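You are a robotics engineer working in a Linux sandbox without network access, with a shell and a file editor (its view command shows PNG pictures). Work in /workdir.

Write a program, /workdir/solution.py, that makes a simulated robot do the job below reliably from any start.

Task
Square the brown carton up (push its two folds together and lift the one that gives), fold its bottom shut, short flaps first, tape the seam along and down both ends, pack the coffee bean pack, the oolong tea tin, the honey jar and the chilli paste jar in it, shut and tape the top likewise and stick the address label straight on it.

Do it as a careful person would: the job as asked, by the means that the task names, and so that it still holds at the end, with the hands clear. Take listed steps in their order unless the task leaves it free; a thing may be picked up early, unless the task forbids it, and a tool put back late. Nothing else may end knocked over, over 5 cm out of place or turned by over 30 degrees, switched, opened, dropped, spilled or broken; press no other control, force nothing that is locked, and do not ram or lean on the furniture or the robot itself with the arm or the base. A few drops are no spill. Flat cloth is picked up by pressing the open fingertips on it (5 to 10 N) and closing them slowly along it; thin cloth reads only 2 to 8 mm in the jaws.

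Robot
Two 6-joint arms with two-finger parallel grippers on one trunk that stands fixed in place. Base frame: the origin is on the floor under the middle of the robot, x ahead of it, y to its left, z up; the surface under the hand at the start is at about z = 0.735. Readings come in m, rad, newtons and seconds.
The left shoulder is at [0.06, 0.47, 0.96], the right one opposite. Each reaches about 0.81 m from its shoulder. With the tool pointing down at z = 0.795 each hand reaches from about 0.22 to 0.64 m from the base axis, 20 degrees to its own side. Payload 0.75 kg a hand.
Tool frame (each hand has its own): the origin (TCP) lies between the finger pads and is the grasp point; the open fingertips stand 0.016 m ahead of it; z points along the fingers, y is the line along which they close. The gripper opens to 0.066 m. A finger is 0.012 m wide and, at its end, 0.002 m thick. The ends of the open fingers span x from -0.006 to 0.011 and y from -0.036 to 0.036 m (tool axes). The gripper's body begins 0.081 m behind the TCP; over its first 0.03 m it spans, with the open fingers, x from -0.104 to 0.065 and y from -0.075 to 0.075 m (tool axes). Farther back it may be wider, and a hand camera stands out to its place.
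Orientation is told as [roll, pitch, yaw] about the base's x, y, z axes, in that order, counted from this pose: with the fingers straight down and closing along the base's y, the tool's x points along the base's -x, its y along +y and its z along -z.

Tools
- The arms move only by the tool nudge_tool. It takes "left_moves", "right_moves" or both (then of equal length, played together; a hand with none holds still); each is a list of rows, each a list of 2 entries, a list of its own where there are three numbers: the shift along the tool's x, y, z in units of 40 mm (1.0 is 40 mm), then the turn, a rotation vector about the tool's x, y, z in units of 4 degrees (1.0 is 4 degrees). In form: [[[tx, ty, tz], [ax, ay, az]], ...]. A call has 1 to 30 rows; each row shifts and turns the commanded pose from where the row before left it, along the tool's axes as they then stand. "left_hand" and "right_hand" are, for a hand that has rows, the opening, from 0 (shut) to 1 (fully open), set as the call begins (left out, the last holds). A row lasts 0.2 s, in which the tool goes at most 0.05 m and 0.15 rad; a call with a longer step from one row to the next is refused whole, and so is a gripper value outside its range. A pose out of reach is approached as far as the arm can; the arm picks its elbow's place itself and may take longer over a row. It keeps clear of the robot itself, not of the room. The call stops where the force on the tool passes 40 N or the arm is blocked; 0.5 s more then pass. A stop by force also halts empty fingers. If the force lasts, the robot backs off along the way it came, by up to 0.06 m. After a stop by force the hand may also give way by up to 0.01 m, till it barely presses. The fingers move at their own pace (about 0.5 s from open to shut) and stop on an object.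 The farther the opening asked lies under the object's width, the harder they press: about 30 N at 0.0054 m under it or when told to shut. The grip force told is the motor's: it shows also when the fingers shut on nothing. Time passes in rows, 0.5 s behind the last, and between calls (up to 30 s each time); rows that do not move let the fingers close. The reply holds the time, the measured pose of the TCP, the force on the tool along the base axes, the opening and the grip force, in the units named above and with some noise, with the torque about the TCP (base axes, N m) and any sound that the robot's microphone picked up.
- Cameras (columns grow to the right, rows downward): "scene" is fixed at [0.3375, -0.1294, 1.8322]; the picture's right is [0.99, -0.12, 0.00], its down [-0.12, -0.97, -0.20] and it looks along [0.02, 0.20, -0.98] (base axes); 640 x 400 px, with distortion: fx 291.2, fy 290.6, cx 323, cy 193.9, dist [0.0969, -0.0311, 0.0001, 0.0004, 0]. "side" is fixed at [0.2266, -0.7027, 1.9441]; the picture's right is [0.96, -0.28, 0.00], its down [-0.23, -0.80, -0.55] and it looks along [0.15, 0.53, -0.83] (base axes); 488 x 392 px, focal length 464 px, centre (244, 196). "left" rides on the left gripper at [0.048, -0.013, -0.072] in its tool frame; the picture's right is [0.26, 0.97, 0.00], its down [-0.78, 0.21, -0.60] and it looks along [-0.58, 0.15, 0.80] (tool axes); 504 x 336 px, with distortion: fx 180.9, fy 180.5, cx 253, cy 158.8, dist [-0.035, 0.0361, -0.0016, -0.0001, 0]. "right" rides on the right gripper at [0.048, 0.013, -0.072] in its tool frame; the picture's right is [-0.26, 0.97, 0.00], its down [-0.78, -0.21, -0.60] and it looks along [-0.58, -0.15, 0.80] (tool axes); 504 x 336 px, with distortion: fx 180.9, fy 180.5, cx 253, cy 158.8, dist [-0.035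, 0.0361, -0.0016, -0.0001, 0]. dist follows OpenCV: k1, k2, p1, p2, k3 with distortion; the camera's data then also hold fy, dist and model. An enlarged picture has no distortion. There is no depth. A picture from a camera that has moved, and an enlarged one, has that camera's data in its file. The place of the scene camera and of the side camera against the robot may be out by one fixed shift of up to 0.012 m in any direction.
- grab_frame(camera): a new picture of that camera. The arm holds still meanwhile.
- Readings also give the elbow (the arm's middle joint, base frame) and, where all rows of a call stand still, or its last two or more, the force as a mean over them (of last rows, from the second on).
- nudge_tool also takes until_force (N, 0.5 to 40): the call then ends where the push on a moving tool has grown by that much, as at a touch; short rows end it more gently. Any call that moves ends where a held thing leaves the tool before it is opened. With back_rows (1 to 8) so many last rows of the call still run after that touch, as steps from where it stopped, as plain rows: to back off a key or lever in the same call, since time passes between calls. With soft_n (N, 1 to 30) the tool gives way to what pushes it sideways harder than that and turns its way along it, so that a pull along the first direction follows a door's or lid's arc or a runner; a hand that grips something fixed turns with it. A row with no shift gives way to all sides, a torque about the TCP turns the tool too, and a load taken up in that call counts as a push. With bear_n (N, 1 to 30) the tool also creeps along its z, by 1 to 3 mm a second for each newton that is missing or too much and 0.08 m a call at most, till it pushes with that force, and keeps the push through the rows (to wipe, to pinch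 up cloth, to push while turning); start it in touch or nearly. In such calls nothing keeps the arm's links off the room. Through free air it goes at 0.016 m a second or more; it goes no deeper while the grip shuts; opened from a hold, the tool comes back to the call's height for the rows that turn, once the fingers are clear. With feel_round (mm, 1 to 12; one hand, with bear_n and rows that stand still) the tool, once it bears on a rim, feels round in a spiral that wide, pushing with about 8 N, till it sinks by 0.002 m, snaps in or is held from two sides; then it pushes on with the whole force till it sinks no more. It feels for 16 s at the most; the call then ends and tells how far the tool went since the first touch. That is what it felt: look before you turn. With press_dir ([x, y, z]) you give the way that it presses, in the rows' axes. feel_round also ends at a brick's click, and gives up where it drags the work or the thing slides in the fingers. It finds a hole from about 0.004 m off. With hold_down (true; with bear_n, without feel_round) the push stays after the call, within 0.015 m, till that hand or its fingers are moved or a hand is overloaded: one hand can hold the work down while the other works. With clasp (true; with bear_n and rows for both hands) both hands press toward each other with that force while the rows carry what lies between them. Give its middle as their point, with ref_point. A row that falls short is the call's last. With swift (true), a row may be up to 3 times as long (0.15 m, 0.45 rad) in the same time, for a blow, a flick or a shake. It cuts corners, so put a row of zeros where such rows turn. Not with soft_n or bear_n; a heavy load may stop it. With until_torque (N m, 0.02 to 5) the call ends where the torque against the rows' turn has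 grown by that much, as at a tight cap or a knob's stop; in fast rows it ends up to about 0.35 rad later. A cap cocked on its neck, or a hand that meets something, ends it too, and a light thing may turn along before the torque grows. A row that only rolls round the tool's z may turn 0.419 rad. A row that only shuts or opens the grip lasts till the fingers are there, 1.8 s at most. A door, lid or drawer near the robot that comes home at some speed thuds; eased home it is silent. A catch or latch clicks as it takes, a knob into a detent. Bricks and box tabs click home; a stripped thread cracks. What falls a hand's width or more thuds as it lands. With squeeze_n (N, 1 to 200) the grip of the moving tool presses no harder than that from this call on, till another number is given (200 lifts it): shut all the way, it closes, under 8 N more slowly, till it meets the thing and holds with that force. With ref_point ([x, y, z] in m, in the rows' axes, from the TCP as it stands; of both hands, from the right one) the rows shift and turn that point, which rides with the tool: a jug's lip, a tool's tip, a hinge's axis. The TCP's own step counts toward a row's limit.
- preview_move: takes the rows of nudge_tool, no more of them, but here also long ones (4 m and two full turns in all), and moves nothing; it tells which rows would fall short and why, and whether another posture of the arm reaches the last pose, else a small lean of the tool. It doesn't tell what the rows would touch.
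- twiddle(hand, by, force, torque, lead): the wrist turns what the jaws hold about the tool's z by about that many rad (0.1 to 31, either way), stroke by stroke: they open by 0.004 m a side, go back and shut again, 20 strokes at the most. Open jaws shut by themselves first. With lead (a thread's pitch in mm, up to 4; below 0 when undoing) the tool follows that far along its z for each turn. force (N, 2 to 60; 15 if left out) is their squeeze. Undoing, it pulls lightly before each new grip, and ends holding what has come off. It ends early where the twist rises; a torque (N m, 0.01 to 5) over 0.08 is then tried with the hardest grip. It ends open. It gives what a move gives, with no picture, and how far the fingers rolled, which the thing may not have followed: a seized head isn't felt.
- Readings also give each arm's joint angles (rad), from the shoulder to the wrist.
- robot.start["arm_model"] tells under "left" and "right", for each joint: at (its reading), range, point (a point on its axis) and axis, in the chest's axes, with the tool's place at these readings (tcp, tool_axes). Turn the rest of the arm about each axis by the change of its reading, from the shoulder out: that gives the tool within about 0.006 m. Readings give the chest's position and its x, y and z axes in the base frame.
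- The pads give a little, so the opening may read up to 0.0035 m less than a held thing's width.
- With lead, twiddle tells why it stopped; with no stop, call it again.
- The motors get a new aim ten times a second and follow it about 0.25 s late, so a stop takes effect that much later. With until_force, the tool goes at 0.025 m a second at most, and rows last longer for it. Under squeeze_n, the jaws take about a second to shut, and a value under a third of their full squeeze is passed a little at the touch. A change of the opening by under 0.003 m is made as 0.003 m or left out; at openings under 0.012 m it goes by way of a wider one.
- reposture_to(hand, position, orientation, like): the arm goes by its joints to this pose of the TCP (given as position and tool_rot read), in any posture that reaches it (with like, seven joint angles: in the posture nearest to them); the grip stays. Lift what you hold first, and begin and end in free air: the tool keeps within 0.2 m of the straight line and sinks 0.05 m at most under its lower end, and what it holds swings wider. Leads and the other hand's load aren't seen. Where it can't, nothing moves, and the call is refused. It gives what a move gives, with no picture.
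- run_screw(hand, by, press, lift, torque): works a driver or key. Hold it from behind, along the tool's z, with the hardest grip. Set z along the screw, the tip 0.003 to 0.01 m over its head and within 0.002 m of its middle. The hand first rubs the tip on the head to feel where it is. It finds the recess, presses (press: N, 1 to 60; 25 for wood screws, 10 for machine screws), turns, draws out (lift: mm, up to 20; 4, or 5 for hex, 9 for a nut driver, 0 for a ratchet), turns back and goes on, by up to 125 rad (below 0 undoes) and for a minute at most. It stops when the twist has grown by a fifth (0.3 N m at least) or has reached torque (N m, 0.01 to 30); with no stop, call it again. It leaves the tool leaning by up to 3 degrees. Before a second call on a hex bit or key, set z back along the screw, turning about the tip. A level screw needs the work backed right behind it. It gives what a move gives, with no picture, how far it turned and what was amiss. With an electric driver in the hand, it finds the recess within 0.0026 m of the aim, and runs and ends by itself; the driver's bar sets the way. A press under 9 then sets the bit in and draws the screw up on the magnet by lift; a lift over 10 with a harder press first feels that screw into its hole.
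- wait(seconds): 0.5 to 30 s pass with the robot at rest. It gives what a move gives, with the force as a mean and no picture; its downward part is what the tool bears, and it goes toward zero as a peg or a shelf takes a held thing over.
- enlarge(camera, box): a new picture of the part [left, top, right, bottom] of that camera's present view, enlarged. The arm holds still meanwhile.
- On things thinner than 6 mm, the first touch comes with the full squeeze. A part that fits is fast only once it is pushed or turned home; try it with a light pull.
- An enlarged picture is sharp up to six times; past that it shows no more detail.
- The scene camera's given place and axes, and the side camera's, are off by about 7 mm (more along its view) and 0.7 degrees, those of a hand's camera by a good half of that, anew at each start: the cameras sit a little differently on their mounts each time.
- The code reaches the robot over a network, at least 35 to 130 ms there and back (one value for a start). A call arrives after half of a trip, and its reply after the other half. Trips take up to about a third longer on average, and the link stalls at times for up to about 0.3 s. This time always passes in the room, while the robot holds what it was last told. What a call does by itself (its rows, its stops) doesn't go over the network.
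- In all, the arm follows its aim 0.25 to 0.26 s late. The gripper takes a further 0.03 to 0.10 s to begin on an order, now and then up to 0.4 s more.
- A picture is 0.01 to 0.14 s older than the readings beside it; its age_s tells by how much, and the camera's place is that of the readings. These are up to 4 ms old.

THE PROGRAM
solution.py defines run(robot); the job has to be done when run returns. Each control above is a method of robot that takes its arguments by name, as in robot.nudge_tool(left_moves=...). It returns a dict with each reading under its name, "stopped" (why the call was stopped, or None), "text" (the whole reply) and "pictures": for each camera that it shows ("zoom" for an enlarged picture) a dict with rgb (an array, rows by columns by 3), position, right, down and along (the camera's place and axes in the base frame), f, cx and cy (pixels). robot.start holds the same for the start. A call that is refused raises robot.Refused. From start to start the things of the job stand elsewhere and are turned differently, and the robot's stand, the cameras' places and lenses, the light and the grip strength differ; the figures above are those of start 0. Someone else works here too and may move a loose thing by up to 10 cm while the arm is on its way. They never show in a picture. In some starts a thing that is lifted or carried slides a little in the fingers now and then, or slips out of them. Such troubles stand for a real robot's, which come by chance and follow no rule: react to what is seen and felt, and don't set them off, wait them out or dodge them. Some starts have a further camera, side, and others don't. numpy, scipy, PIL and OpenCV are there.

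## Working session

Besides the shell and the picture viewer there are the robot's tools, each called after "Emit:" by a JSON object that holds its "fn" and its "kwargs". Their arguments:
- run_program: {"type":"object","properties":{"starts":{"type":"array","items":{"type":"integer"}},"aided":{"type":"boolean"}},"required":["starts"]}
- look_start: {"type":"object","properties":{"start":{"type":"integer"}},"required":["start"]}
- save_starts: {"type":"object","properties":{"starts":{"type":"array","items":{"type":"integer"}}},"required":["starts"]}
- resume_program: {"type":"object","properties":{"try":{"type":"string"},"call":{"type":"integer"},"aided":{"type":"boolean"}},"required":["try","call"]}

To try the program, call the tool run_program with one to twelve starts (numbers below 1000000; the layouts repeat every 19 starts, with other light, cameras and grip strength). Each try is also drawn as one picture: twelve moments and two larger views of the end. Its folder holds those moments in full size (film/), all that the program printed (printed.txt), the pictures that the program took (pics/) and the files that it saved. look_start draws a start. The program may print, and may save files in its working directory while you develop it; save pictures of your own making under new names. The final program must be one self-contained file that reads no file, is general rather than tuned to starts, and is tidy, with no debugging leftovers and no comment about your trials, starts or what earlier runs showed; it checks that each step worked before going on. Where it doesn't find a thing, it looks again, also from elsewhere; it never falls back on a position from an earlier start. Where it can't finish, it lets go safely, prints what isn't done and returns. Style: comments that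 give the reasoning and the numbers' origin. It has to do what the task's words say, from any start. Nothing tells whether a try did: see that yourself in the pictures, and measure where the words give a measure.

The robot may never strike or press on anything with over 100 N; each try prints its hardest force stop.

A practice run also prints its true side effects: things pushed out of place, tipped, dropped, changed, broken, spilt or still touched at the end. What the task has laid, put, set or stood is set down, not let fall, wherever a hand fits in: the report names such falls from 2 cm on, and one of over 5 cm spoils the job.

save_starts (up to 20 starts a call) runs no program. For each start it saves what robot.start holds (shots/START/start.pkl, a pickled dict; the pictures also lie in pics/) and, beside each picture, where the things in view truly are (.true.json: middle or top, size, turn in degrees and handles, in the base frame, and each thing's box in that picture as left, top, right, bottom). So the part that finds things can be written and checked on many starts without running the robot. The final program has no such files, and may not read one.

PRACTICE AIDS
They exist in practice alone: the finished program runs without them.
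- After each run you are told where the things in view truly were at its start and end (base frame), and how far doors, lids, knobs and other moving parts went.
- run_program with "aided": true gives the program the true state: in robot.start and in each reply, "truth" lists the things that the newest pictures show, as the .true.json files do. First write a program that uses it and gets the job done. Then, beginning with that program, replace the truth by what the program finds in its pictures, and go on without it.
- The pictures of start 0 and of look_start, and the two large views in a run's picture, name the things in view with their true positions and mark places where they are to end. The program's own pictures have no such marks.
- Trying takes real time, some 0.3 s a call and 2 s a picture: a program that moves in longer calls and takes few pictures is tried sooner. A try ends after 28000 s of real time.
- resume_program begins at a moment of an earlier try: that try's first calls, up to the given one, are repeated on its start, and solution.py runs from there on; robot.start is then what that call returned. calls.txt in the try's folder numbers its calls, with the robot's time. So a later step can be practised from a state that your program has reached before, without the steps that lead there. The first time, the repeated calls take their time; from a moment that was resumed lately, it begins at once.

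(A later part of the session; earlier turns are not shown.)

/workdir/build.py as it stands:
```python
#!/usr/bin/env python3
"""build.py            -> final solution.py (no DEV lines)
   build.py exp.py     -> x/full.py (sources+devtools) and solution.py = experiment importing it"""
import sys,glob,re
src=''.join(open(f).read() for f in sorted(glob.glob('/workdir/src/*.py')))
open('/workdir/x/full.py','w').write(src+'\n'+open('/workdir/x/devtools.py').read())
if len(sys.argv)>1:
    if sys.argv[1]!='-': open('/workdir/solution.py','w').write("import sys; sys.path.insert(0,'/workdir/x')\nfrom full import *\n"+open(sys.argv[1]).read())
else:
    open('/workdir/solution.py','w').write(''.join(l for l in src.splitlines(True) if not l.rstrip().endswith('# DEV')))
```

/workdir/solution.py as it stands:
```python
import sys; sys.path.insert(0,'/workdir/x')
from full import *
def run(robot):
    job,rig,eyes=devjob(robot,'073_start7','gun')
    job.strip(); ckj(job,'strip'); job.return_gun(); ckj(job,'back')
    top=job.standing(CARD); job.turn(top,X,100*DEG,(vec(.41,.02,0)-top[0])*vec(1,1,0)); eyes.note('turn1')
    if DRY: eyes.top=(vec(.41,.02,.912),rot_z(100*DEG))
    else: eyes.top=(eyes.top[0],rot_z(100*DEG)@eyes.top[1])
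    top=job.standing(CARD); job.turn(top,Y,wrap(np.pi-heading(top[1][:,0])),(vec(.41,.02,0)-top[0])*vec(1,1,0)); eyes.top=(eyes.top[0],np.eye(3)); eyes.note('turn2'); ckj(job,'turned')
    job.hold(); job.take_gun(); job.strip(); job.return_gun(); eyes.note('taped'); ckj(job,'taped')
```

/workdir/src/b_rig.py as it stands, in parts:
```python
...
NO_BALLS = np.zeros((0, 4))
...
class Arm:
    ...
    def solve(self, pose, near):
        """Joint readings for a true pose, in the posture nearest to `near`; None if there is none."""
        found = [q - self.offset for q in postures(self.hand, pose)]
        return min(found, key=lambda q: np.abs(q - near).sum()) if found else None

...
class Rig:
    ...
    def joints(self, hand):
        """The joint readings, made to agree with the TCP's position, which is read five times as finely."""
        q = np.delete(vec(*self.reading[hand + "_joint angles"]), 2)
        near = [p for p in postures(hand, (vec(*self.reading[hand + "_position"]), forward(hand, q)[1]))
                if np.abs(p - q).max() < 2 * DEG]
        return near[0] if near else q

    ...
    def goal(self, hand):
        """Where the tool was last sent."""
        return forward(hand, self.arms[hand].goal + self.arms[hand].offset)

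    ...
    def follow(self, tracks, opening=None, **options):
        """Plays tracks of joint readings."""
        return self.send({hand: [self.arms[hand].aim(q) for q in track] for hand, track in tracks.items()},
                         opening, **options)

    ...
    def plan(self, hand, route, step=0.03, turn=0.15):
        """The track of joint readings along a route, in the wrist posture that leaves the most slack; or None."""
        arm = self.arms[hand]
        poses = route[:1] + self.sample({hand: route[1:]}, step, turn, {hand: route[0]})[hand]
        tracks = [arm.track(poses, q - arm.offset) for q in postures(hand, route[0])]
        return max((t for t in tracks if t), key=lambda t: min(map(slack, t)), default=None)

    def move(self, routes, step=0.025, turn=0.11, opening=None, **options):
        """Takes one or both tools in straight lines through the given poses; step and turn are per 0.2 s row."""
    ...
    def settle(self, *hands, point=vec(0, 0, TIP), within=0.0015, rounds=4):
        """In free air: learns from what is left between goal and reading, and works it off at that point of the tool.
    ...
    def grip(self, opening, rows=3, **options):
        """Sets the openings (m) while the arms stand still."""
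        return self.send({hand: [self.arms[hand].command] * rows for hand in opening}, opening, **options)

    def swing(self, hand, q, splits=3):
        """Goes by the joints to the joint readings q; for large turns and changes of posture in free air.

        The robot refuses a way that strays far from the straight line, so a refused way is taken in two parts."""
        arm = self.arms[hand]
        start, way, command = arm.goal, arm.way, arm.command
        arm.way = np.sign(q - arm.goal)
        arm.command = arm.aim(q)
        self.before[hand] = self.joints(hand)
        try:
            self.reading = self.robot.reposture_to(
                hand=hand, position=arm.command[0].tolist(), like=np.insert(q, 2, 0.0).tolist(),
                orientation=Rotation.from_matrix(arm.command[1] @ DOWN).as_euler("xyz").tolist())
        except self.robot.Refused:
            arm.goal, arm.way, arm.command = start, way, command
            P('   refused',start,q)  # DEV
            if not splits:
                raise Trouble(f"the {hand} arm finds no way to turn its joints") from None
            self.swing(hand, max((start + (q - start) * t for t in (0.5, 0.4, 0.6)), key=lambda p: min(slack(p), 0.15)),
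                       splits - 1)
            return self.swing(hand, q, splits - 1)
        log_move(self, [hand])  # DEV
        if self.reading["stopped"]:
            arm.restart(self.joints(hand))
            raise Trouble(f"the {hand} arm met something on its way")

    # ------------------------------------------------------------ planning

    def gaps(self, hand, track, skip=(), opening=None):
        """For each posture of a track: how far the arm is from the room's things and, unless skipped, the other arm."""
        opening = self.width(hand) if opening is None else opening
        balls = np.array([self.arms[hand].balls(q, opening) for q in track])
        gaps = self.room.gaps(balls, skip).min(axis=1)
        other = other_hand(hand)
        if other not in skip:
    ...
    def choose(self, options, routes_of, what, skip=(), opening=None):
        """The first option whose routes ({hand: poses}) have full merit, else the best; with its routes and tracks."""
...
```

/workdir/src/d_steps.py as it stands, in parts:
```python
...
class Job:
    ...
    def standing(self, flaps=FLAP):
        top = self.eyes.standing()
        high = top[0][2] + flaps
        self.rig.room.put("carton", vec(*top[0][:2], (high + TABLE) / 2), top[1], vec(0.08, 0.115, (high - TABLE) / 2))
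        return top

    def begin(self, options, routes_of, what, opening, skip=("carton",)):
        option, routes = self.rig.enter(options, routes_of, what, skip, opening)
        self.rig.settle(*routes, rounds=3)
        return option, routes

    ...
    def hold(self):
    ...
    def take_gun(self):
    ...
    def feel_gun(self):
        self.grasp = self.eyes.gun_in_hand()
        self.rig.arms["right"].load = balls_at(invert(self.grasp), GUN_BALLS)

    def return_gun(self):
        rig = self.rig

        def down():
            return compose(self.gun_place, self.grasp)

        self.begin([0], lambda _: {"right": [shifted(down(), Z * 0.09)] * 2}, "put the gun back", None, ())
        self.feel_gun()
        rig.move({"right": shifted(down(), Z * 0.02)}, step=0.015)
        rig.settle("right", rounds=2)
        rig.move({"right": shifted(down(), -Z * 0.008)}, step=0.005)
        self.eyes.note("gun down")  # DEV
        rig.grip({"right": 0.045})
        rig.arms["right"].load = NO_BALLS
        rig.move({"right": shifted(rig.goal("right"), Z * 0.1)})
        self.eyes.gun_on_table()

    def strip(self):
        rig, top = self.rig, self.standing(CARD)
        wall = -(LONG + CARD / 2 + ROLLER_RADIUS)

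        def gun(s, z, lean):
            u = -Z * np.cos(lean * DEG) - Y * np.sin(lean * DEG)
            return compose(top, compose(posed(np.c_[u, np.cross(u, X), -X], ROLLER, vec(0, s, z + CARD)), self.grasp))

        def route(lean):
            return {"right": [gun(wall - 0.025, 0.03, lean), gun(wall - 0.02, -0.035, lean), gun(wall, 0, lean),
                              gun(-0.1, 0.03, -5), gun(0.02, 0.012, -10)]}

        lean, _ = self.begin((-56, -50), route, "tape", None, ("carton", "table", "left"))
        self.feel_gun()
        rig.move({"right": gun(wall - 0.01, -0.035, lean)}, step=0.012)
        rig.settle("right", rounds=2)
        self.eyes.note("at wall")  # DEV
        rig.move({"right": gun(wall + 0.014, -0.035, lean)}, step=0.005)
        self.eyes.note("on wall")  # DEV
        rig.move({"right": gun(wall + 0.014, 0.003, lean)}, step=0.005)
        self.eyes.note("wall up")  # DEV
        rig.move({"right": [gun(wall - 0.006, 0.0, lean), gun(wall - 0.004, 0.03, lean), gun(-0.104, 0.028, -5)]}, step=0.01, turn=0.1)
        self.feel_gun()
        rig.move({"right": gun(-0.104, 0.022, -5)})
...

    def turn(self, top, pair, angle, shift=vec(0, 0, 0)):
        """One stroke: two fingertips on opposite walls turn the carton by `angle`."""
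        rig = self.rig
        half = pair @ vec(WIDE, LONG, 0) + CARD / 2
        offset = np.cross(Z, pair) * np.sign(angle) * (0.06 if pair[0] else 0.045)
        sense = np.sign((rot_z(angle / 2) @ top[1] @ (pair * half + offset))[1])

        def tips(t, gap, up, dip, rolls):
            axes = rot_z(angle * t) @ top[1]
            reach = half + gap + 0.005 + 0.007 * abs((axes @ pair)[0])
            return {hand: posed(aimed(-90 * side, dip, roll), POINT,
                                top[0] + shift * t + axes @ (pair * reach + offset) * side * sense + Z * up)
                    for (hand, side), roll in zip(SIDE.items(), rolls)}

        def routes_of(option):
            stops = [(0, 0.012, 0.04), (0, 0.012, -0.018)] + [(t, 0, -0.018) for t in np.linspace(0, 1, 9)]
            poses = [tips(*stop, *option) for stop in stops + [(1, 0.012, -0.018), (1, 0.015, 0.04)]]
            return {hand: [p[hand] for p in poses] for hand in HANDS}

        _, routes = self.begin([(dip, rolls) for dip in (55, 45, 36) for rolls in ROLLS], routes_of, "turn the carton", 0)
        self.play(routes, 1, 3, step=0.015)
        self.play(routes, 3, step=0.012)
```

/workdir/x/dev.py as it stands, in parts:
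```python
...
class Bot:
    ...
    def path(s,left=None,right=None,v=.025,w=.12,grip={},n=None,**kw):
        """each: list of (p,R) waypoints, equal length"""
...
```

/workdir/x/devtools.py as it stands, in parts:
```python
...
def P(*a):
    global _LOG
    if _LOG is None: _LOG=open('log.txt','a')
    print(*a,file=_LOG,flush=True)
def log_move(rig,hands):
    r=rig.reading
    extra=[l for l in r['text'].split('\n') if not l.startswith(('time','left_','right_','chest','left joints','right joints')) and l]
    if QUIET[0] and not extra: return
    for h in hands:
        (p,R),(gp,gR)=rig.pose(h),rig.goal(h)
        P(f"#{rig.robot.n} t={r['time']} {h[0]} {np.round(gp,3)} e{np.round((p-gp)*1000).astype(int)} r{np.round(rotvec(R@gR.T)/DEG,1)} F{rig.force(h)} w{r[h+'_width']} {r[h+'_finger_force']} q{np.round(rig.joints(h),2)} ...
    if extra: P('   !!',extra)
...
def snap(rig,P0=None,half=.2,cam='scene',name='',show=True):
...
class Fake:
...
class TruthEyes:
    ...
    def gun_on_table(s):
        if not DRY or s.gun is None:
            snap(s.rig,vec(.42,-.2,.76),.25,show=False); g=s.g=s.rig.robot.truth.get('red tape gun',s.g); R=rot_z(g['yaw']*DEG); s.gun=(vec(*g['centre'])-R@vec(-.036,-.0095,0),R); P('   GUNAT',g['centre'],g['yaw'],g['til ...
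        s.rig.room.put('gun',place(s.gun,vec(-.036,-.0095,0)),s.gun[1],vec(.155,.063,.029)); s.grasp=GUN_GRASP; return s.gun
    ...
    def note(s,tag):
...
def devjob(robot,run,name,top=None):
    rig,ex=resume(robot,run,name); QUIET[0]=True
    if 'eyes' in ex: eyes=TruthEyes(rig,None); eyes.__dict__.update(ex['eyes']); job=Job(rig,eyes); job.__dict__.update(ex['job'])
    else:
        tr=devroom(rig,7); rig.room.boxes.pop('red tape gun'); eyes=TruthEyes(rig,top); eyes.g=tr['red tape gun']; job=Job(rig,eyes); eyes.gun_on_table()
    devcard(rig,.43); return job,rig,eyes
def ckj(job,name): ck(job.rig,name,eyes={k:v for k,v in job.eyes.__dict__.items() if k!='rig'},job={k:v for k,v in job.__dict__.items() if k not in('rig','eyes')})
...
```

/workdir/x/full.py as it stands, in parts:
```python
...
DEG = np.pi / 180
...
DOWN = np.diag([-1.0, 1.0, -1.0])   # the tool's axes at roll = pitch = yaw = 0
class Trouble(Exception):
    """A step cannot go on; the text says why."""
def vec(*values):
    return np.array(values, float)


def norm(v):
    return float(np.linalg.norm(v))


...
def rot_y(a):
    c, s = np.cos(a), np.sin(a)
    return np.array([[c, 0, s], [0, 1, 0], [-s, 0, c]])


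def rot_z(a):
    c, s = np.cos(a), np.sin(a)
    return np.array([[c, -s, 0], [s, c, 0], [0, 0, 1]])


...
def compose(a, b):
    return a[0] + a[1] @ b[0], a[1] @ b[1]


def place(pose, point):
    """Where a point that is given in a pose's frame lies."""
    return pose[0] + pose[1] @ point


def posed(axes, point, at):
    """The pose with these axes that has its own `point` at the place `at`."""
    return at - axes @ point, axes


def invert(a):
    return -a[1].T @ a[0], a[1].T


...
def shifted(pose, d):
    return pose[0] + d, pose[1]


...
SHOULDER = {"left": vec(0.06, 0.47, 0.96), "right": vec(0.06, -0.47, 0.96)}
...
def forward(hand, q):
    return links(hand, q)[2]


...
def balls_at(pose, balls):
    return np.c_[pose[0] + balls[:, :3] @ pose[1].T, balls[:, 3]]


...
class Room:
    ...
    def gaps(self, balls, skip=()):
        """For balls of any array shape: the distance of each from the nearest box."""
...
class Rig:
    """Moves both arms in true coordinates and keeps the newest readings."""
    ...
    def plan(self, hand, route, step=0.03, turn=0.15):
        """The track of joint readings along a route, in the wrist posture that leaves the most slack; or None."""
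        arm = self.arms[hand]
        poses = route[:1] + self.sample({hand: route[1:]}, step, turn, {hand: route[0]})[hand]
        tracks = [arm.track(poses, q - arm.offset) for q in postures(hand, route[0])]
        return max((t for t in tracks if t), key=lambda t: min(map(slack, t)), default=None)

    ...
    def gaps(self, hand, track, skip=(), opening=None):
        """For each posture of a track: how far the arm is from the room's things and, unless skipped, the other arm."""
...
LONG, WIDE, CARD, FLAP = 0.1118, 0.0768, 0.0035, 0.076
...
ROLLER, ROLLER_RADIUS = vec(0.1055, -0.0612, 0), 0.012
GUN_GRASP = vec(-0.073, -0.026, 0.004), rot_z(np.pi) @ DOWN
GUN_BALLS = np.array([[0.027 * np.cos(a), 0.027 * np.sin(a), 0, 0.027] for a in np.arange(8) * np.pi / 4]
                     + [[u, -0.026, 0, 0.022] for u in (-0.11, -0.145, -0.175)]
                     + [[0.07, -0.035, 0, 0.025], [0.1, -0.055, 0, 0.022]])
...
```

```bash
cd /workdir; grep -v 'stops so far: 1, the hardest at 44 N.\]$' runs/074_start7/log.txt | sed -n 1,75p | cut -c1-230
```

```text
   TOP [0.4571 0.0437 0.9122] -2.8
   CHOICE tape 1.0 -56
   refused [ 0.6704  0.2867  1.6425 -0.0589  1.2853 -2.5931] [ 0.5863 -0.3318  2.2995  0.9963 -0.1819  0.0406]
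   refused [ 0.6284 -0.0226  1.971   0.4687  0.5517 -1.2763] [ 0.5863 -0.3318  2.2995  0.9963 -0.1819  0.0406]
   refused [ 0.6116 -0.1463  2.1024  0.6797  0.2583 -0.7495] [ 0.5863 -0.3318  2.2995  0.9963 -0.1819  0.0406]
   GUN phi 27.6 at [-0.076  -0.026   0.0015] wobble [-3.5 -3.4] res [0. 1. 3. 0. 2. 2.] tilt 90
   GUN phi 28.5 at [-0.0763 -0.026   0.002 ] wobble [-3.5 -1.6] res [0. 0. 2. 0. 2. 1.] tilt 93
   > at wall: bbf=88 fbf=90 lbf=90 lw=90 rbf=90 box [0.457 0.044 0.861] -93 tilt 0 roller [   6. -135.  -35.] [ 5. -2. 17.] [1. 1. 1.] [0.0651, 0.0218]
#158 t=207.8 r [ 0.442 -0.238  0.953] e[  4 -10  -3] r[-1.2  0.2 -1.5] F[-3.3 -9.2 -2.2] w0.0218 27.8 q[ 0.66  0.13  2.47  0.33 -0.76  0.75]
   !! ['heard: rip']
   GUN phi 27.6 at [-0.0764 -0.026   0.0013] wobble [-2.  1.] res [0. 0. 1. 0. 1. 0.] tilt 93
   > on wall: bbf=88 fbf=90 lbf=90 lw=90 rbf=90 box [0.457 0.044 0.861] -93 tilt 0 roller [   9. -125.  -48.] [ 5. -2. 17.] [  4. -10.  -3.] [0.0651, 0.0218]
#160 t=210.1 r [ 0.442 -0.238  0.991] e[ 2 -5 -8] r[-1.6  0.3 -0.4] F[-1. -5. -8.] w0.0226 28.3 q[ 0.67  0.02  2.44  0.37 -0.63  0.68]
   !! ['heard: rip']
   GUN phi 28.3 at [-0.0766 -0.026   0.0014] wobble [-3.3  3.4] res [0. 0. 1. 0. 1. 0.] tilt 93
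   > wall up: bbf=88 fbf=90 lbf=90 lw=90 rbf=90 box [0.457 0.044 0.861] -93 tilt 0 roller [   7. -125.  -23.] [ 5. -2. 17.] [ 2. -5. -8.] [0.0651, 0.0226]
   GUN phi 29.1 at [-0.0778 -0.026   0.0018] wobble [-4.4 -0.6] res [ 0.  2.  1.  0.  2. -0.] tilt 90
   GUN phi 31.4 at [-0.0773 -0.026   0.0031] wobble [-5.3 -4. ] res [ 0.  2.  1.  0.  2. -1.] tilt 89
   > over top: bbf=89 fbf=90 lbf=90 lw=90 rbf=90 box [0.457 0.044 0.861] -93 tilt 0 roller [  11. -103.   21.] [ 5. -2. 17.] [ 1. -0. -2.] [0.0655, 0.0218]
#168 t=220.3 r [ 0.448 -0.111  1.089] e[ 3  0 13] r[ 1.8 -1.5  0. ] F[0.4 0.6 7.1] w0.0218 27.9 q[ 1.01  0.13  1.65  1.95 -0.76 -1.6 ]
   !! ['heard: rip']
   GUN phi 29.4 at [-0.0772 -0.026   0.0031] wobble [-4. -4.] res [ 0.  2.  1.  0.  1. -1.] tilt 90
   > on top: bbf=90 fbf=90 lbf=90 lw=90 rbf=90 box [0.457 0.044 0.861] -93 tilt 0 roller [ 10. -94.  11.] [ 5. -2. 17.] [ 3. -0. 13.] [0.0655, 0.0218]
#170 t=224.8 r [0.453 0.002 1.084] e[ 1 -2 12] r[ 1.3 -0.6  0. ] F[-1.5 -4.8 -1.3] w0.0218 28.1 q[ 1.12  0.46  1.18  2.03 -0.88 -1.62]
   !! ['heard: rip, rip, rip, rip']
   GUN phi 30.3 at [-0.0773 -0.026   0.0027] wobble [-4.3 -4.7] res [ 0.  2.  1.  0.  2. -0.] tilt 90
   > rolled: bbf=90 fbf=90 lbf=90 lw=90 rbf=90 box [0.457 0.044 0.861] -93 tilt 0 roller [ 9. 33. 11.] [ 5. -2. 17.] [ 1. -2. 12.] [0.0659, 0.0218]
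#172 t=229.0 r [ 0.444 -0.178  1.157] e[1 0 2] r[-0.5  0.   0.2] F[ 2.6  2.9 -2.9] w0.0218 28.2 q[ 0.85 -0.15  1.86  2.03 -0.46 -1.42]
   !! ['heard: snap']
   GUN phi 29.7 at [-0.077  -0.026   0.0037] wobble [-4.6 -4.5] res [ 0.  1.  2.  0.  2. -0.] tilt 92
   > lifted: bbf=90 fbf=90 lbf=90 lw=90 rbf=90 box [0.457 0.044 0.861] -93 tilt 0 roller [  6. -98. 104.] [ 5. -2. 17.] [1. 0. 2.] [0.0659, 0.0218]
CK strip 174
   CHOICE put the gun back 1.0 0
   refused [ 0.849  -0.1569  1.8653  2.0093 -0.461  -1.3913] [ 0.9202 -0.1207  1.9556 -0.578   1.1802 -2.1714]
   refused [ 0.849  -0.1569  1.8653  2.0093 -0.461  -1.3913] [ 0.8846 -0.1388  1.9104  0.7157  0.3596 -1.7813]
   refused [ 0.849  -0.1569  1.8653  2.0093 -0.461  -1.3913] [ 0.8633 -0.1496  1.8833  1.4919 -0.1328 -1.5473]
   refused [ 0.8633 -0.1496  1.8833  1.4919 -0.1328 -1.5473] [ 0.8846 -0.1388  1.9104  0.7157  0.3596 -1.7813]
   GUN phi 55.8 at [-0.0801 -0.026  -0.0013] wobble [ 3.1 -2.9] res [-1. -0.  0.  1.  0. -0.] tilt 26
#184 t=244.2 r [ 0.389 -0.213  0.755] e[ 1  7 14] r[-1.2 -0.8  2. ] F[0.2 1.  3.9] w0.0218 28.2 q[ 1.03  0.63  2.23 -1.99  0.93 -0.53]
   !! ['stops so far: 1, the hardest at 44 N', 'stopped in row 6 (right hand): the force on the tool passed its limit at 44 N (the readings are from after the stop); the commanded pose is now the measured one']
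   GUN phi 54.8 at [-0.0798 -0.026  -0.0022] wobble [0.3 0.7] res [-1. -1. -0.  1.  0.  0.] tilt 9
   > gun down: bbf=90 fbf=90 lbf=90 lw=90 box [0.452 0.05  0.861] -93 tilt 0 roller [ 133. -256. -138.] [4. 3. 2.] [0. 0. 0.] [0.0659, 0.0218]
#186 t=245.6 r [ 0.39  -0.206  0.769] e[0 1 1] r[ 0.1 -0.1  0.3] F[ 0.  -0.2 -0.2] w0.0448 0.1 q[ 1.03  0.63  2.23 -2.    0.93 -0.52]
#187 t=247.0 r [ 0.39  -0.206  0.869] e[ 3  3 11] r[ 1.3 -1.7  0.2] F[-0.1  0.9 -2.3] w0.0448 0.1 q[ 1.03  0.28  2.27 -1.74  0.87 -0.9 ]
   GUNAT [0.4345, -0.1886, 0.764] 6.6 0
CK back 188
   TOP [0.4525 0.0497 0.9123] -3.1
   CHOICE turn the carton 1.0 (55, (1, 1))
#190 t=248.3 l [0.459 0.155 1.001] e[4 3 2] r[ 0.2 -0.4  0.3] F[0.8 0.2 0. ] w0.0 22.0 q[0.46 0.34 1.41 0.62 1.21 1.81]
#190 t=248.3 r [ 0.39  -0.206  0.869] e[ 2  4 11] r[ 1.6 -1.7  0.2] F[ 1.   1.6 -2.3] w0.0 20.2 q[ 1.04  0.28  2.27 -1.74  0.87 -0.9 ]
#191 t=249.7 l [0.558 0.113 0.965] e[  0   2 -14] r[0.9 1.2 0.3] F[-6.9  2.5 -0.8] w0.0 22.2 q[0.46 0.8  0.8  0.58 1.34 1.96]
#192 t=252.8 r [ 0.347 -0.014  1.045] e[-1 -3 -1] r[-1.  -0.3  0.2] F[-3.4 -3.2 -1.1] w0.0 20.9 q[0.89 0.3  1.34 0.36 1.14 2.29]
#193 t=253.8 r [ 0.347 -0.014  0.965] e[-1 -2  0] r[-0.8 -0.   0.1] F[1.1 0.1 1.7] w0.0 20.3 q[0.89 0.35 1.53 0.44 0.92 2.16]
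#194 t=254.8 l [0.558 0.113 0.965] e[-1 -1 -1] r[0.  0.4 0.1] F[ 5.4 -2.6  0.4] w0.0 21.5 q[0.46 0.78 0.8  0.59 1.34 1.96]
#194 t=254.8 r [ 0.347 -0.014  0.965] e[-1  0 -3] r[-0.   0.1  0.2] F[0.4 0.8 1.3] w0.0 20.3 q[0.89 0.36 1.54 0.47 0.9  2.14]
#195 t=255.8 r [ 0.347 -0.014  0.965] e[0 0 0] r[0.1 0.2 0.4] F[-0.3  0.7 -2.1] w0.0 20.1 q[0.89 0.36 1.53 0.47 0.91 2.14]
#196 t=257.3 l [0.546 0.114 0.907] e[  1   1 -12] r[ 0.6  0.8 -0.1] F[ 8.1 -1.4  0.3] w0.0 21.6 q[0.46 0.78 1.02 0.62 1.16 1.84]
#196 t=257.3 r [ 0.359 -0.014  0.907] e[-1  0  0] r[-0.1 -0.3  0.2] F[-4.7 -4.1  1.8] w0.0 20.6 q[0.87 0.45 1.59 0.55 0.78 2.01]
#197 t=263.9 l [0.339 0.121 0.965] e[3 1 0] r[-0.1  0.1  0.2] F[ 0.3 -0.3 -2.3] w0.0 21.9 q[0.7  0.1  1.89 0.66 0.86 1.91]
#197 t=263.9 r [ 0.481 -0.081  0.965] e[0 0 0] r[-0.1 -0.1 -0. ] F[-0.2  0.6 -2.5] w0.0 20.3 q[0.59 0.55 1.21 0.51 1.16 1.93]
   > turn1: bbf=90 fbf=90 lbf=90 lw=90 rbf=90 box [0.404 0.018 0.861] 7 tilt 0 [3. 1. 0.] [ 0.  0. -0.] [0.0, 0.0]
   TOP [0.4043 0.0176 0.9124] 97.1
   CHOICE turn the carton 1.0 (55, (1, 1))
#200 t=265.8 l [0.535 0.089 0.966] e[ 2  2 -1] r[0.2 0.2 0.2] F[-5.6  3.3 -2. ] w0.0 22.1 q[0.51 0.74 0.88 0.57 1.28 1.99]
#201 t=267.6 r [ 0.273 -0.053  0.966] e[1 3 1] r[ 0.  -0.   0.1] F[2.1 3.8 0.5] w0.0 20.5 q[0.97 0.13 1.86 0.47 0.78 2.17]
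#202 t=268.6 l [0.535 0.089 0.966] e[-1 -1  0] r[-0.2  0.1 -0.2] F[ 6.2 -2.9  0.3] w0.0 21.8 q[0.52 0.73 0.88 0.58 1.28 1.98]
#202 t=268.6 r [ 0.273 -0.053  0.966] e[-2  0 -1] r[ 0.1 -0.2  0.2] F[ 2.8  3.1 -0.2] w0.0 20.2 q[0.97 0.12 1.88 0.48 0.77 2.16]
#203 t=269.6 r [ 0.273 -0.053  0.966] e[ 0 -1  0] r[-0.1  0.  -0.1] F[-2.2 -2.4 -1.4] w0.0 20.8 q[0.97 0.12 1.88 0.47 0.77 2.17]
#204 t=271.1 l [0.523 0.087 0.908] e[ -3   0 -12] r[0.5 0.9 0.1] F[ 5.9 -2.7 -0.3] w0.0 21.6 q[0.53 0.74 1.1  0.62 1.09 1.88]
#204 t=271.1 r [ 0.285 -0.052  0.908] e[-1 -2 -2] r[-0.3  0.  -0.3] F[-1.3 -2.1  1.2] w0.0 20.4 q[0.95 0.24 1.94 0.61 0.64 1.98]
#205 t=277.7 l [0.365 0.163 0.966] e[0 3 0] r[-0.  -0.3  0.5] F[ 0.4 -0.9 -1.9] w0.0 21.6 q[0.56 0.08 1.92 0.69 0.92 1.78]
#205 t=277.7 r [ 0.455 -0.123  0.966] e[-1  0 -1] r[-0.1  0.3  0.1] F[ 0.6 -0.1 -1.8] w0.0 20.6 q[0.55 0.4  1.47 0.55 1.1  1.82]
   > turn2: bbf=90 fbf=90 lbf=90 lw=90 rbf=90 box [0.412 0.019 0.861] 90 tilt 0 [-0.  3.  0.] [-1. -0. -1.] [0.0, 0.0]
CK turned 206
   TOP [0.4116 0.0192 0.9122] 0.4
```

```bash
cd /workdir
python3 - <<'E'
import re
s=open('/workdir/x/devtools.py').read()
s=s.replace("('time','left_','right_','chest','left joints','right joints')","('time','left_','right_','chest','left joints','right joints','stops so far')")
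open('/workdir/x/devtools.py','w').write(s)
E
./build.py -; cat > /tmp/m1.py <<'E'
import sys; sys.path.insert(0,'/workdir/x')
from full import *
rig=Rig(Fake(7)); wall=-(LONG+CARD/2+ROLLER_RADIUS)
def route(top,grasp,lean):
    def gun(s, z, lean):
        u = -Z * np.cos(lean * DEG) - Y * np.sin(lean * DEG)
        return compose(top, compose(posed(np.c_[u, np.cross(u, X), -X], ROLLER, vec(0, s, z + CARD)), grasp))
    return [gun(wall - 0.025, 0.03, lean), gun(wall - 0.02, -0.035, lean), gun(wall, 0, lean),gun(-0.1, 0.03, -5), gun(0.02, 0.012, -10)]
for z in (.912,.841):
  for phi in (20,35,50):
    grasp=(GUN_GRASP[0],rot_y(-phi*DEG)@GUN_GRASP[1]); rig.arms['right'].load=balls_at(invert(grasp),GUN_BALLS)
    print('z',z,'phi',phi)
    for hd in (-15,0,15,30):
        print('  hd',hd,end=' ')
        for y in (0,.05,.1):
            for x in (.38,.42,.46):
                top=(vec(x,y,z),rot_z(hd*DEG)); tr=rig.plan('right',route(top,grasp,-56))
                if tr is None: print('   --    ',end=''); continue
                g=rig.gaps('right',tr,('left','table'),.02).min(); r=max(norm((forward('right',q)[0]-SHOULDER['right'])[:2]) for q in tr)
                print(f"{min(map(slack,tr))*100:3.0f}{min(g,.099)*1000:3.0f}{r*100:3.0f}",end='')
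            print(' |',end='')
        print()
E
python3 /tmp/m1.py
```

```text
z 0.912 phi 20
  hd -15  33 27 52 38 57 55 45 70 57 | 29 27 57 34 57 59 32 70 61 |   --       --       --     |
  hd 0  32 71 53 43 84 55 48 99 58 | 44 71 57 54 84 59 54 99 62 | 55 71 61 46 84 63 30 99 66 |
  hd 15  25 99 54 18 99 56   --     | 32 99 58 25 99 60 19 99 63 | 38 99 62 30 99 64 22 99 66 |
  hd 30    --       --       --     |   --       --       --     |   --       --       --     |
z 0.912 phi 35
  hd -15  24 40 52 30 68 55 39 97 57 | 30 40 57 32 68 59  9 97 61 |   --       --       --     |
  hd 0    --       --       --     | 23 99 57   --       --     | 31 99 61 22 99 63   --     |
  hd 15    --       --       --     |   --       --       --     |   --       --       --     |
  hd 30  27 99 55 32 99 57 38 99 60 | 22 99 59 28 99 61 35 99 64 | 19 99 63 26 99 65 33 99 67 |
z 0.912 phi 50
  hd -15  14 54 52   --       --     | 23 54 57   --       --     |   --       --       --     |
  hd 0    --       --     19 99 58 |   --       --       --     |   --       --       --     |
  hd 15  41 99 54 45 99 56 50 99 59 | 34 99 58 39 99 60 38 99 63 | 25 99 62  5 99 64   --     |
  hd 30  66 99 55 68 99 57 56 99 60 | 62 99 59 61 99 61 40 99 64 | 43 99 63 18 99 65   --     |
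z 0.841 phi 20
  hd -15  31-16 52 36 -4 55 43 -1 57 | 36-16 57 42 -4 59 44 -1 61 | 27-16 61  9 -4 63   --     |
  hd 0  30  2 53 42 30 55 54 65 58 | 42  2 57 52 30 59 62 65 62 | 54  2 61 50 30 63 43 65 66 |
  hd 15  43 86 54 35 99 56 28 99 59 | 47 86 58 40 99 60 33 99 63 | 50 86 62 43 99 64 35 99 66 |
  hd 30  14 99 55   --       --     | 17 99 59   --       --     | 19 99 63   --       --     |
z 0.841 phi 35
  hd -15  19  2 52 26 19 55 36 28 57 | 35  2 57 41 19 59 48 28 61 | 21  2 61   --       --     |
  hd 0  31 37 53 27 64 55   --     | 40 37 57 35 64 59 27 98 62 | 48 37 61 40 64 63 33 98 66 |
  hd 15    --       --       --     |   --       --       --     |   --       --       --     |
  hd 30    --       --     19 99 60 |   --       --     17 99 64 |   --       --     17 99 67 |
z 0.841 phi 50
  hd -15  14 14 52   --       --     | 27 14 57 35 43 59   --     |  6 14 61   --       --     |
  hd 0    --       --       --     |   --       --       --     |   --       --       --     |
  hd 15  23 99 54 28 99 56 33 99 59 |   --     22 99 60 28 99 63 |   --       --     24 99 66 |
  hd 30  47 99 55 53 99 57 44 99 60 | 44 99 59 51 99 61 42 99 64 | 42 99 63 50 99 65 33 99 67 |
```

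```bash
cd /workdir; cat > /tmp/m1.py <<'E'
import sys; sys.path.insert(0,'/workdir/x')
from full import *
rig=Rig(Fake(7)); wall=-(LONG+CARD/2+ROLLER_RADIUS)
def gun(top,grasp,s, z, lean):
    u = -Z * np.cos(lean * DEG) - Y * np.sin(lean * DEG)
    return compose(top, compose(posed(np.c_[u, np.cross(u, X), -X], ROLLER, vec(0, s, z + CARD)), grasp))
def ev(r):
    tr=rig.plan('right',r)
    if tr is None: return -1,0
    g=rig.gaps('right',tr,('left','table'),.02).min()
    return min(min(map(slack,tr)),g*20),max(norm((forward('right',q)[0]-SHOULDER['right'])[:2]) for q in tr)
for z in (.912,.841):
  for phi in (0,15,30,45):
    grasp=(GUN_GRASP[0],rot_y(-phi*DEG)@GUN_GRASP[1]); rig.arms['right'].load=balls_at(invert(grasp),GUN_BALLS)
    for hd in (0,12):
        print('z',z,'phi %2d'%phi,'hd %2d'%hd,end=' ')
        for y in (0,.05,.1):
            for x in (.38,.42,.46):
                top=(vec(x,y,z),rot_z(hd*DEG))
                a=max(ev([gun(top,grasp,wall-.025,.03,l),gun(top,grasp,wall-.02,-.035,l),gun(top,grasp,wall+.014,-.035,l),gun(top,grasp,wall+.014,0,l)]) for l in (-56,-50,-62))
                b=max(ev([gun(top,grasp,-.104,.03,l),gun(top,grasp,-.104,0,l),gun(top,grasp,.025,0,l-5)]) for l in (-5,8,-15))
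                print(f"{a[0]*100:4.0f}{b[0]*100:3.0f}",end='')
            print(' |',end='')
        print()
E
python3 /tmp/m1.py
```

```text
z 0.912 phi  0 hd  0   45 79  53 78  60 73 |  46 66  54 63  60 64 |  46 57  53 54  60 48 |
z 0.912 phi  0 hd 12   53 84  65 80  75 73 |  64 74  71 79  76 71 |  65 69  72 65  77 60 |
z 0.912 phi 15 hd  0   37 90  47 86  56 81 |  50 84  59 80  66 75 |  65 68  73 64  76 58 |
z 0.912 phi 15 hd 12   50 82  63 73  66 65 |  58 74  66 66  62 60 |  67 69  65 64  59 57 |
z 0.912 phi 30 hd  0   29 93  42 85  51 78 |  38 83  49 75  48 68 |  50 75  51 70  47 63 |
z 0.912 phi 30 hd 12   56 86  64 79  62 74 |  55 70  54 63  53 58 |  48 70  47 60  45 47 |
z 0.912 phi 45 hd  0   37 94  51 86  55 73 |  38 81  43 76  45 73 |  31 76  33 65  35 49 |
z 0.912 phi 45 hd 12   69 77  71 74  70 73 |  60 80  60 69  60 59 |  50 67  50 66  50 57 |
z 0.841 phi  0 hd  0  -43 61  18 58  59 62 | -43 56  18 54  59 54 | -43 47  18 44  50 39 |
z 0.841 phi  0 hd 12   35 72  45 73  54 74 |  48 66  50 67  59 62 |  57 58  56 54  57 49 |
z 0.841 phi 15 hd  0   24 80  45 80  57 74 |  24 70  57 71  68 66 |  24 60  66 56  74 51 |
z 0.841 phi 15 hd 12   51 79  64 74  71 66 |  59 74  72 66  68 58 |  71 70  70 63  64 55 |
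z 0.841 phi 30 hd  0   33 84  45 76  56 69 |  44 75  51 68  61 62 |  57 69  62 65  70 59 |
z 0.841 phi 30 hd 12   56 77  70 70  69 64 |  61 64  72 59  67 52 |  68 66  69 61  64 54 |
z 0.841 phi 45 hd  0   37 81  50 76  64 72 |  43 75  53 69  65 61 |  49 72  61 67  58 61 |
z 0.841 phi 45 hd 12   68 78  76 72  70 64 |  71 66  73 63  69 62 |  67 64  65 57  62 47 |
```

```bash
cd /workdir; python3 - <<'E'
s=open('src/b_rig.py').read()
a=s.index('    def swing(self'); b=s.index('    # ------------------------------------------------------------ planning')
s=s[:a]+'''    def swing(self, hand, q, point=None):
        """Goes evenly by the joints to the joint readings q: unlike a straight move, this can pass the straight wrist.

        With a `point` of the tool, the first three joints bend the way so that this point goes straight."""
        arm = self.arms[hand]
        track = np.linspace(arm.goal, q, int(np.abs(q - arm.goal).max() / 0.1) + 2)
        if point is not None:
            def at(p):
                return place(forward(hand, p + arm.offset), point)

            for p, target in zip(track, np.linspace(at(arm.goal), at(q), len(track))):
                p[:3] = least_squares(lambda x: at(np.r_[x, p[3:]]) - target, p[:3]).x
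        if not self.follow({hand: track[1:]}):
            raise Trouble(f"the {hand} arm was stopped on its way")
        P('   swung',hand,track[0],q,'miss',self.joints(hand)-q) if track[0][4]*q[4]<0 else 0  # DEV
        if np.abs(self.joints(hand) - q).max() > 0.3:
            # Rows tell only the tool's pose, and the robot has reached it with the wrist bent the other way.
            self.reading = self.robot.reposture_to(
                hand=hand, position=arm.command[0].tolist(), like=np.insert(q, 2, 0.0).tolist(),
                orientation=Rotation.from_matrix(arm.command[1] @ DOWN).as_euler("xyz").tolist())
            log_move(self, [hand])  # DEV

'''+s[b:]
open('src/b_rig.py','w').write(s)
s=open('src/d_steps.py').read()
a=s.index('    def return_gun'); b=s.index('    def turn(')
s=s[:a]+'''    def return_gun(self):
        rig = self.rig
        droop = np.arctan2(self.grasp[1][0, 2], -self.grasp[1][2, 2])
        nose = vec(ROLLER[0] + ROLLER_RADIUS, 0, -0.029)

        def down(angle):
            at = nose + rot_y(angle) @ (self.grasp[0] * vec(1, 1, 0) + Z * GUN_GRASP[0][2] - nose)
            return compose(self.gun_place, (at, GUN_GRASP[1]))

        self.begin([0], lambda _: {"right": [shifted(down(droop), Z * 0.04)] * 2}, "put the gun back", None, ())
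        rig.move({"right": [down(droop * t) for t in (1, 0.75, 0.5, 0.25, 0.05)]}, step=0.01)
        rig.move({"right": shifted(down(0), -Z * 0.002)}, step=0.004)
        self.eyes.note("gun down")  # DEV
        rig.grip({"right": 0.045})
        rig.arms["right"].load = NO_BALLS
        rig.move({"right": shifted(rig.goal("right"), Z * 0.1)})
        self.eyes.gun_on_table()

    def strip(self):
        rig, top = self.rig, self.standing(CARD)
        wall = -(LONG + CARD / 2 + ROLLER_RADIUS)

        def gun(s, z, lean):
            u = -Z * np.cos(lean * DEG) - Y * np.sin(lean * DEG)
            return compose(top, compose(posed(np.c_[u, np.cross(u, X), -X], ROLLER, vec(0, s, z + CARD)), self.grasp))

        def up_the_wall(lean):
            return {"right": [gun(wall - 0.025, -0.035, lean), gun(wall + 0.014, -0.035, lean), gun(wall, 0.03, lean)]}

        def along_the_top(lean):
            return {"right": [gun(-0.104, 0.03, lean), gun(-0.104, 0, lean), gun(0.025, 0, lean - 5)]}

        lean, _ = self.begin((-56, -50, -62), up_the_wall, "tape the wall", None, ("carton", "table", "left"))
        self.feel_gun()
        rig.move({"right": gun(wall - 0.01, -0.035, lean)}, step=0.012)
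        rig.settle("right", rounds=2)
        rig.move({"right": gun(wall + 0.014, -0.035, lean)}, step=0.005)
        self.eyes.note("on wall")  # DEV
        rig.move({"right": gun(wall + 0.014, 0.003, lean)}, step=0.005)
        rig.move({"right": [gun(wall - 0.006, 0.0, lean), gun(wall - 0.004, 0.03, lean)]}, step=0.01)
        lean, routes, _ = rig.choose((-5, 5, -15), along_the_top, "tape the top", ("carton", "left"))
        rig.swing("right", rig.arms["right"].solve(routes["right"][0], rig.arms["right"].goal), place(invert(self.grasp), ROLLER))
        self.feel_gun()
        rig.move({"right": gun(-0.104, 0.022, lean)})
        rig.settle("right", rounds=2)
        self.eyes.note("over top")  # DEV
        rig.move({"right": gun(-0.104, ROLLER_RADIUS - 0.018, lean)}, step=0.005)
        rig.move({"right": gun(0.025, ROLLER_RADIUS - 0.018, lean - 5)}, step=0.006)
        self.eyes.note("rolled")  # DEV
        rig.move({"right": [gun(0.01, 0.04, lean - 5), gun(-0.1, 0.1, lean - 5)]}, step=0.012)
        self.feel_gun()
        rig.move({"left": shifted(rig.goal("left"), Z * 0.09 + Y * 0.03)}, step=0.015)

'''+s[b:]
open('src/d_steps.py','w').write(s)
E
cat > e1.py <<'E'
def run(robot):
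    job,rig,eyes=devjob(robot,'074_start7','turned')
    job.hold(); job.take_gun(); job.strip(); job.return_gun(); eyes.note('taped'); ckj(job,'taped')
    snap(rig,eyes.top[0],.15,show=False)
E
./build.py e1.py; ./dry 7; grep -E 'CHOICE|swung' /tmp/dry/log.txt
```

```text
dry ok, rows 320
   CHOICE hold the flaps 1.0 (55, 1)
   CHOICE take the gun 1.0 0
   CHOICE tape the wall 1.0 -56
   swung right [ 0.6703 -0.0214  1.7785 -0.0589  1.4574 -2.6282] [ 0.6729 -0.7157  2.5366  1.4546 -0.2618 -0.4519] miss [-0. -0.  0.  0.  0. -0.]
   CHOICE tape the top 1.0 -5
   CHOICE put the gun back 1.0 0
   swung right [ 1.1216 -0.0457  1.6347  1.9389 -1.0077 -1.6133] [ 0.6404  0.0923  1.8133 -0.0589  1.3089 -2.6581] miss [-0.  0.  0. -0.  0.  0.]
```

```bash
cd /workdir; python3 - <<'E'
s=open('src/b_rig.py').read()
s=s.replace('''        """The track of joint readings along a route, in the wrist posture that leaves the most slack; or None."""''','''        """The track of joint readings along a route, or None. Of two wrist postures with slack, the nearer is taken."""''')
s=s.replace('''        return max((t for t in tracks if t), key=lambda t: min(map(slack, t)), default=None)''','''        return max((t for t in tracks if t), default=None,
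                   key=lambda t: min(0.3, *map(slack, t)) - 0.02 * np.abs(t[0] - arm.goal).sum())''')
open('src/b_rig.py','w').write(s)
s=open('src/d_steps.py').read()
s=s.replace('''lean, routes, _ = rig.choose((-5, 5, -15)''','''lean, _, tracks = rig.choose((-5, 5, -15)''').replace('''rig.arms["right"].solve(routes["right"][0], rig.arms["right"].goal), place''','''tracks["right"][0], place''')
open('src/d_steps.py','w').write(s)
E
./build.py e1.py; ./dry 7; grep -E 'CHOICE|swung' /tmp/dry/log.txt
```

```text
dry ok, rows 320
   CHOICE hold the flaps 1.0 (55, 1)
   CHOICE take the gun 1.0 0
   CHOICE tape the wall 1.0 -56
   swung right [ 0.6703 -0.0214  1.7785 -0.0589  1.4574 -2.6282] [ 0.6729 -0.7157  2.5366  1.4546 -0.2618 -0.4519] miss [-0. -0.  0.  0.  0. -0.]
   CHOICE tape the top 1.0 -5
   CHOICE put the gun back 1.0 0
   swung right [ 1.1216 -0.0457  1.6347  1.9389 -1.0077 -1.6133] [ 0.6404  0.0923  1.8133 -0.0589  1.3089 -2.6581] miss [-0.  0.  0. -0.  0.  0.]
```

Emit:
{"fn": "resume_program", "kwargs": {"try": "074_start7", "call": 206, "aided": true}}

```text
start 7: the program ran to its end; ended at 362 s after 52 calls; force stops 1, the hardest at 44 N; side effects: none; picture: runs/075_start7/film.png
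truly, at the start (base frame, m): brown carton middle [0.361, 0.13, 0.737], turned -91.0 degrees; coffee bean pack middle [0.369, 0.528, 0.779], turned -28.0 degrees; brown carton inside top [0.316, 0.131, 0.813], turned -91.0 degrees; oolong tea tin middle [0.449, 0.486, 0.776], turned -28.0 degrees; honey jar middle [0.327, 0.449, 0.771], turned -28.0 degrees; chilli paste jar middle [0.406, 0.406, 0.765], turned -28.0 degrees; address label middle [0.394, -0.356, 0.81], turned -90.0 degrees; label feeder middle [0.42, -0.356, 0.772], turned -90.0 degrees; red tape gun middle [0.419, -0.195, 0.764], turned 4.0 degrees; flat produce tray middle [0.388, 0.467, 0.742], turned -28.0 degrees; brown carton left bottom flap middle [0.276, 0.166, 0.743], turned to 0.0 degrees (shut 90.0, open 0.0); brown carton left wall middle [0.361, 0.165, 0.743], turned to 2.0 degrees (shut 90.0, open 0.0); brown carton front bottom flap middle [0.272, 0.131, 0.737], turned to 0.0 degrees (shut 90.0, open 0.0)
truly, at the end (base frame, m): brown carton middle [0.472, 0.016, 0.861], turned 89.0 degrees; coffee bean pack middle [0.369, 0.528, 0.779], turned -28.0 degrees; brown carton inside top [0.395, 0.018, 0.906], turned 89.0 degrees; oolong tea tin middle [0.449, 0.486, 0.776], turned -28.0 degrees; honey jar middle [0.327, 0.449, 0.771], turned -28.0 degrees; chilli paste jar middle [0.406, 0.406, 0.765], turned -28.0 degrees; address label middle [0.394, -0.356, 0.81], turned -90.0 degrees; brown carton right bottom flap middle [0.397, 0.09, 0.908], turned to 90.0 degrees (shut 90.0, open 0.0); brown carton left wall middle [0.394, -0.095, 0.861], turned to 90.5 degrees (shut 90.0, open 0.0); red tape gun middle [0.418, -0.19, 0.764], turned 6.0 degrees; brown carton right wall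 middle [0.397, 0.129, 0.861], turned to 90.5 degrees (shut 90.0, open 0.0); brown carton left top flap middle [0.394, -0.095, 0.777], turned to -0.0 degrees (shut 90.0, open 0.0); brown carton front bottom flap middle [0.434, 0.017, 0.912], turned to 90.2 degrees (shut 90.0, open 0.0); brown carton back bottom flap middle [0.357, 0.017, 0.912], turned to 90.3 degrees (shut 90.0, open 0.0); brown carton left bottom flap middle [0.394, -0.057, 0.908], turned to 90.0 degrees (shut 90.0, open 0.0); label feeder middle [0.42, -0.356, 0.772], turned -90.0 degrees
truly, parts that move: brown carton left bottom flap turns from 90 (shut) to 0 (open) degrees: 0 at the start, 0 to 90 on the way, 90 at the end; brown carton left wall turns from 90 (shut) to 0 (open) degrees: 2 at the start, 2 to 90.5 on the way, 90.5 at the end; brown carton front bottom flap turns from 90 (shut) to 0 (open) degrees: 0 at the start, 0 to 90.3 on the way, 90.2 at the end; brown carton back bottom flap turns from 90 (shut) to 0 (open) degrees: 88.2 at the start, 88.2 to 90.3 on the way, 90.3 at the end; brown carton back wall turns from 90 (shut) to 0 (open) degrees: 89.8 at the start, 89.5 to 89.8 on the way, 89.5 at the end; brown carton right bottom flap turns from 90 (shut) to 0 (open) degrees: 90 at the start, 90 to 90 on the way, 90 at the end; brown carton right wall turns from 90 (shut) to 0 (open) degrees: 90.2 at the start, 90.2 to 90.5 on the way, 90.5 at the end; brown carton front top flap turns from 90 (shut) to 0 (open) degrees: 0.5 at the start, 0.4 to 2.3 on the way, 2.2 at the end
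```

```bash
cd /workdir; ./L 3 480
```

```text
/workdir/runs/075_start7
   TOP [0.4053 0.0191 0.9122] -0.3
   CHOICE hold the flaps 1.0 (55, 1)
   GUNAT [0.4345, -0.1886, 0.764] 6.6 0
   CHOICE take the gun 1.0 0
   GUN phi 26.6 at [-0.0765 -0.026   0.0011] wobble [-0.1  0.6] res [-1.  0.  0.  1.  1. -0.] tilt 27
   TOP [0.4084 0.0162 0.9122] -0.4
   CHOICE tape the wall 1.0 -56
   swung right [ 0.6703 -0.0214  1.7785 -0.0589  1.4574 -2.6282] [ 0.5649 -0.7267  2.793   0.5417 -0.2146  0.4711] miss [-0.0175  0.0073  0.0071 -0.073   0.0125  0.0632]
   GUN phi 27.5 at [-0.0763 -0.026   0.0012] wobble [-2.  -1.6] res [0. 1. 2. 0. 1. 1.] tilt 90
#232 t=320.6 r [ 0.405 -0.266  0.953] e[ 2 -9 -3] r[-1.4  0.1 -1.1] F[ -1.9 -10.2  -2. ] w0.0218 28.1 q[ 0.63  0.    2.64  0.23 -0.77  0.83]
   !! ['heard: rip']
   GUN phi 28.1 at [-0.0765 -0.026   0.0008] wobble [-1.7  0.6] res [0. 0. 2. 0. 1. 0.] tilt 92
   > on wall: bbf=90 fbf=90 lbf=90 rbf=90 box [0.408 0.016 0.861] 90 tilt 0 roller [   8. -125.  -46.] [ 4. -4. 17.] [ 2. -9. -3.] [0.0659, 0.0218]
#234 t=322.8 r [ 0.405 -0.266  0.991] e[ 1 -5 -5] r[-1.3  0.4 -0.3] F[ 0.7 -4.4 -9. ] w0.0226 27.7 q[ 0.64 -0.14  2.6   0.29 -0.59  0.75]
   !! ['heard: rip']
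#235 t=324.8 r [ 0.405 -0.284  1.018] e[-2  0 -3] r[-0.1  0.4  0.1] F[ 0.2  0.6 -7.4] w0.0222 28.4 q[ 0.59 -0.27  2.59  0.23 -0.46  0.77]
   !! ['heard: rip']
   CHOICE tape the top 1.0 -5
   swung right [ 0.5839 -0.2735  2.587   0.2354 -0.4562  0.7704] [ 1.0975  0.0108  1.7165 -1.1611  1.0643  1.5128] miss [-0.0027 -0.0026  0.0047  0.0218 -0.0119  0.008 ]
   GUN phi 28.9 at [-0.0787 -0.026   0.0005] wobble [-1.3  0.1] res [ 0.  2.  1.  0.  1. -1.] tilt 90
   GUN phi 30.0 at [-0.0776 -0.026   0.0011] wobble [-1.8 -1.2] res [ 0.  2.  1.  0.  2. -1.] tilt 90
   > over top: bbf=90 fbf=90 lbf=90 rbf=90 box [0.408 0.016 0.861] 90 tilt 0 roller [   4. -100.   23.] [ 4. -5. 17.] [-1.  3. -1.] [0.0659, 0.0218]
#242 t=333.2 r [ 0.407 -0.139  1.09 ] e[ 0  1 13] r[ 2.  -1.3 -0. ] F[ 0.2 -0.1  7.1] w0.0218 28.1 q[ 1.09  0.    1.8  -1.21  0.98  1.62]
   !! ['heard: rip']
#243 t=337.6 r [ 0.408 -0.025  1.085] e[-1 -1 12] r[ 1.7 -0.5 -0.5] F[-1.  -4.8  0.9] w0.0218 27.9 q[ 1.2   0.32  1.38 -1.16  1.09  1.65]
   !! ['heard: rip, rip, rip, rip']
   GUN phi 28.7 at [-0.078  -0.026   0.0006] wobble [-0.7 -2.2] res [ 0.  2.  1.  0.  2. -0.] tilt 90
   > rolled: bbf=90 fbf=90 lbf=90 rbf=90 box [0.408 0.016 0.861] 90 tilt 0 roller [ 2. 34. 11.] [ 4. -5. 17.] [-1. -1. 12.] [0.0659, 0.0218]
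#245 t=341.5 r [ 0.407 -0.15   1.191] e[0 0 0] r[ 0.1 -0.1  0.2] F[ 1.4  2.5 -4.2] w0.0218 28.2 q[ 1.06 -0.07  1.58 -1.    1.08  1.33]
   !! ['heard: snap']
   GUN phi 29.1 at [-0.0783 -0.026   0.0018] wobble [-2.7 -3. ] res [ 0.  2.  1.  0.  2. -0.] tilt 89
   CHOICE put the gun back 1.0 0
   GUN phi 0.8 at [-0.0728 -0.026   0.005 ] wobble [2.5 4.1] res [-1. -0.  0.  1.  1.  0.] tilt 0
   > gun down: bbf=90 fbf=90 lw=90 rbf=90 box [0.406 0.019 0.861] 90 tilt 0 roller [ 169. -237. -157.] [ 3. -1.  4.] [1. 1. 2.] [0.0659, 0.0218]
   GUNAT [0.4305, -0.1876, 0.764] 6.6 0
   > taped: bbf=90 fbf=90 lbf=90 lw=90 rbf=90 box [0.406 0.019 0.861] 90 tilt 0 [ 3. -1.  5.] [-1.  4. -0.] [0.0659, 0.0448]
CK taped 257
```

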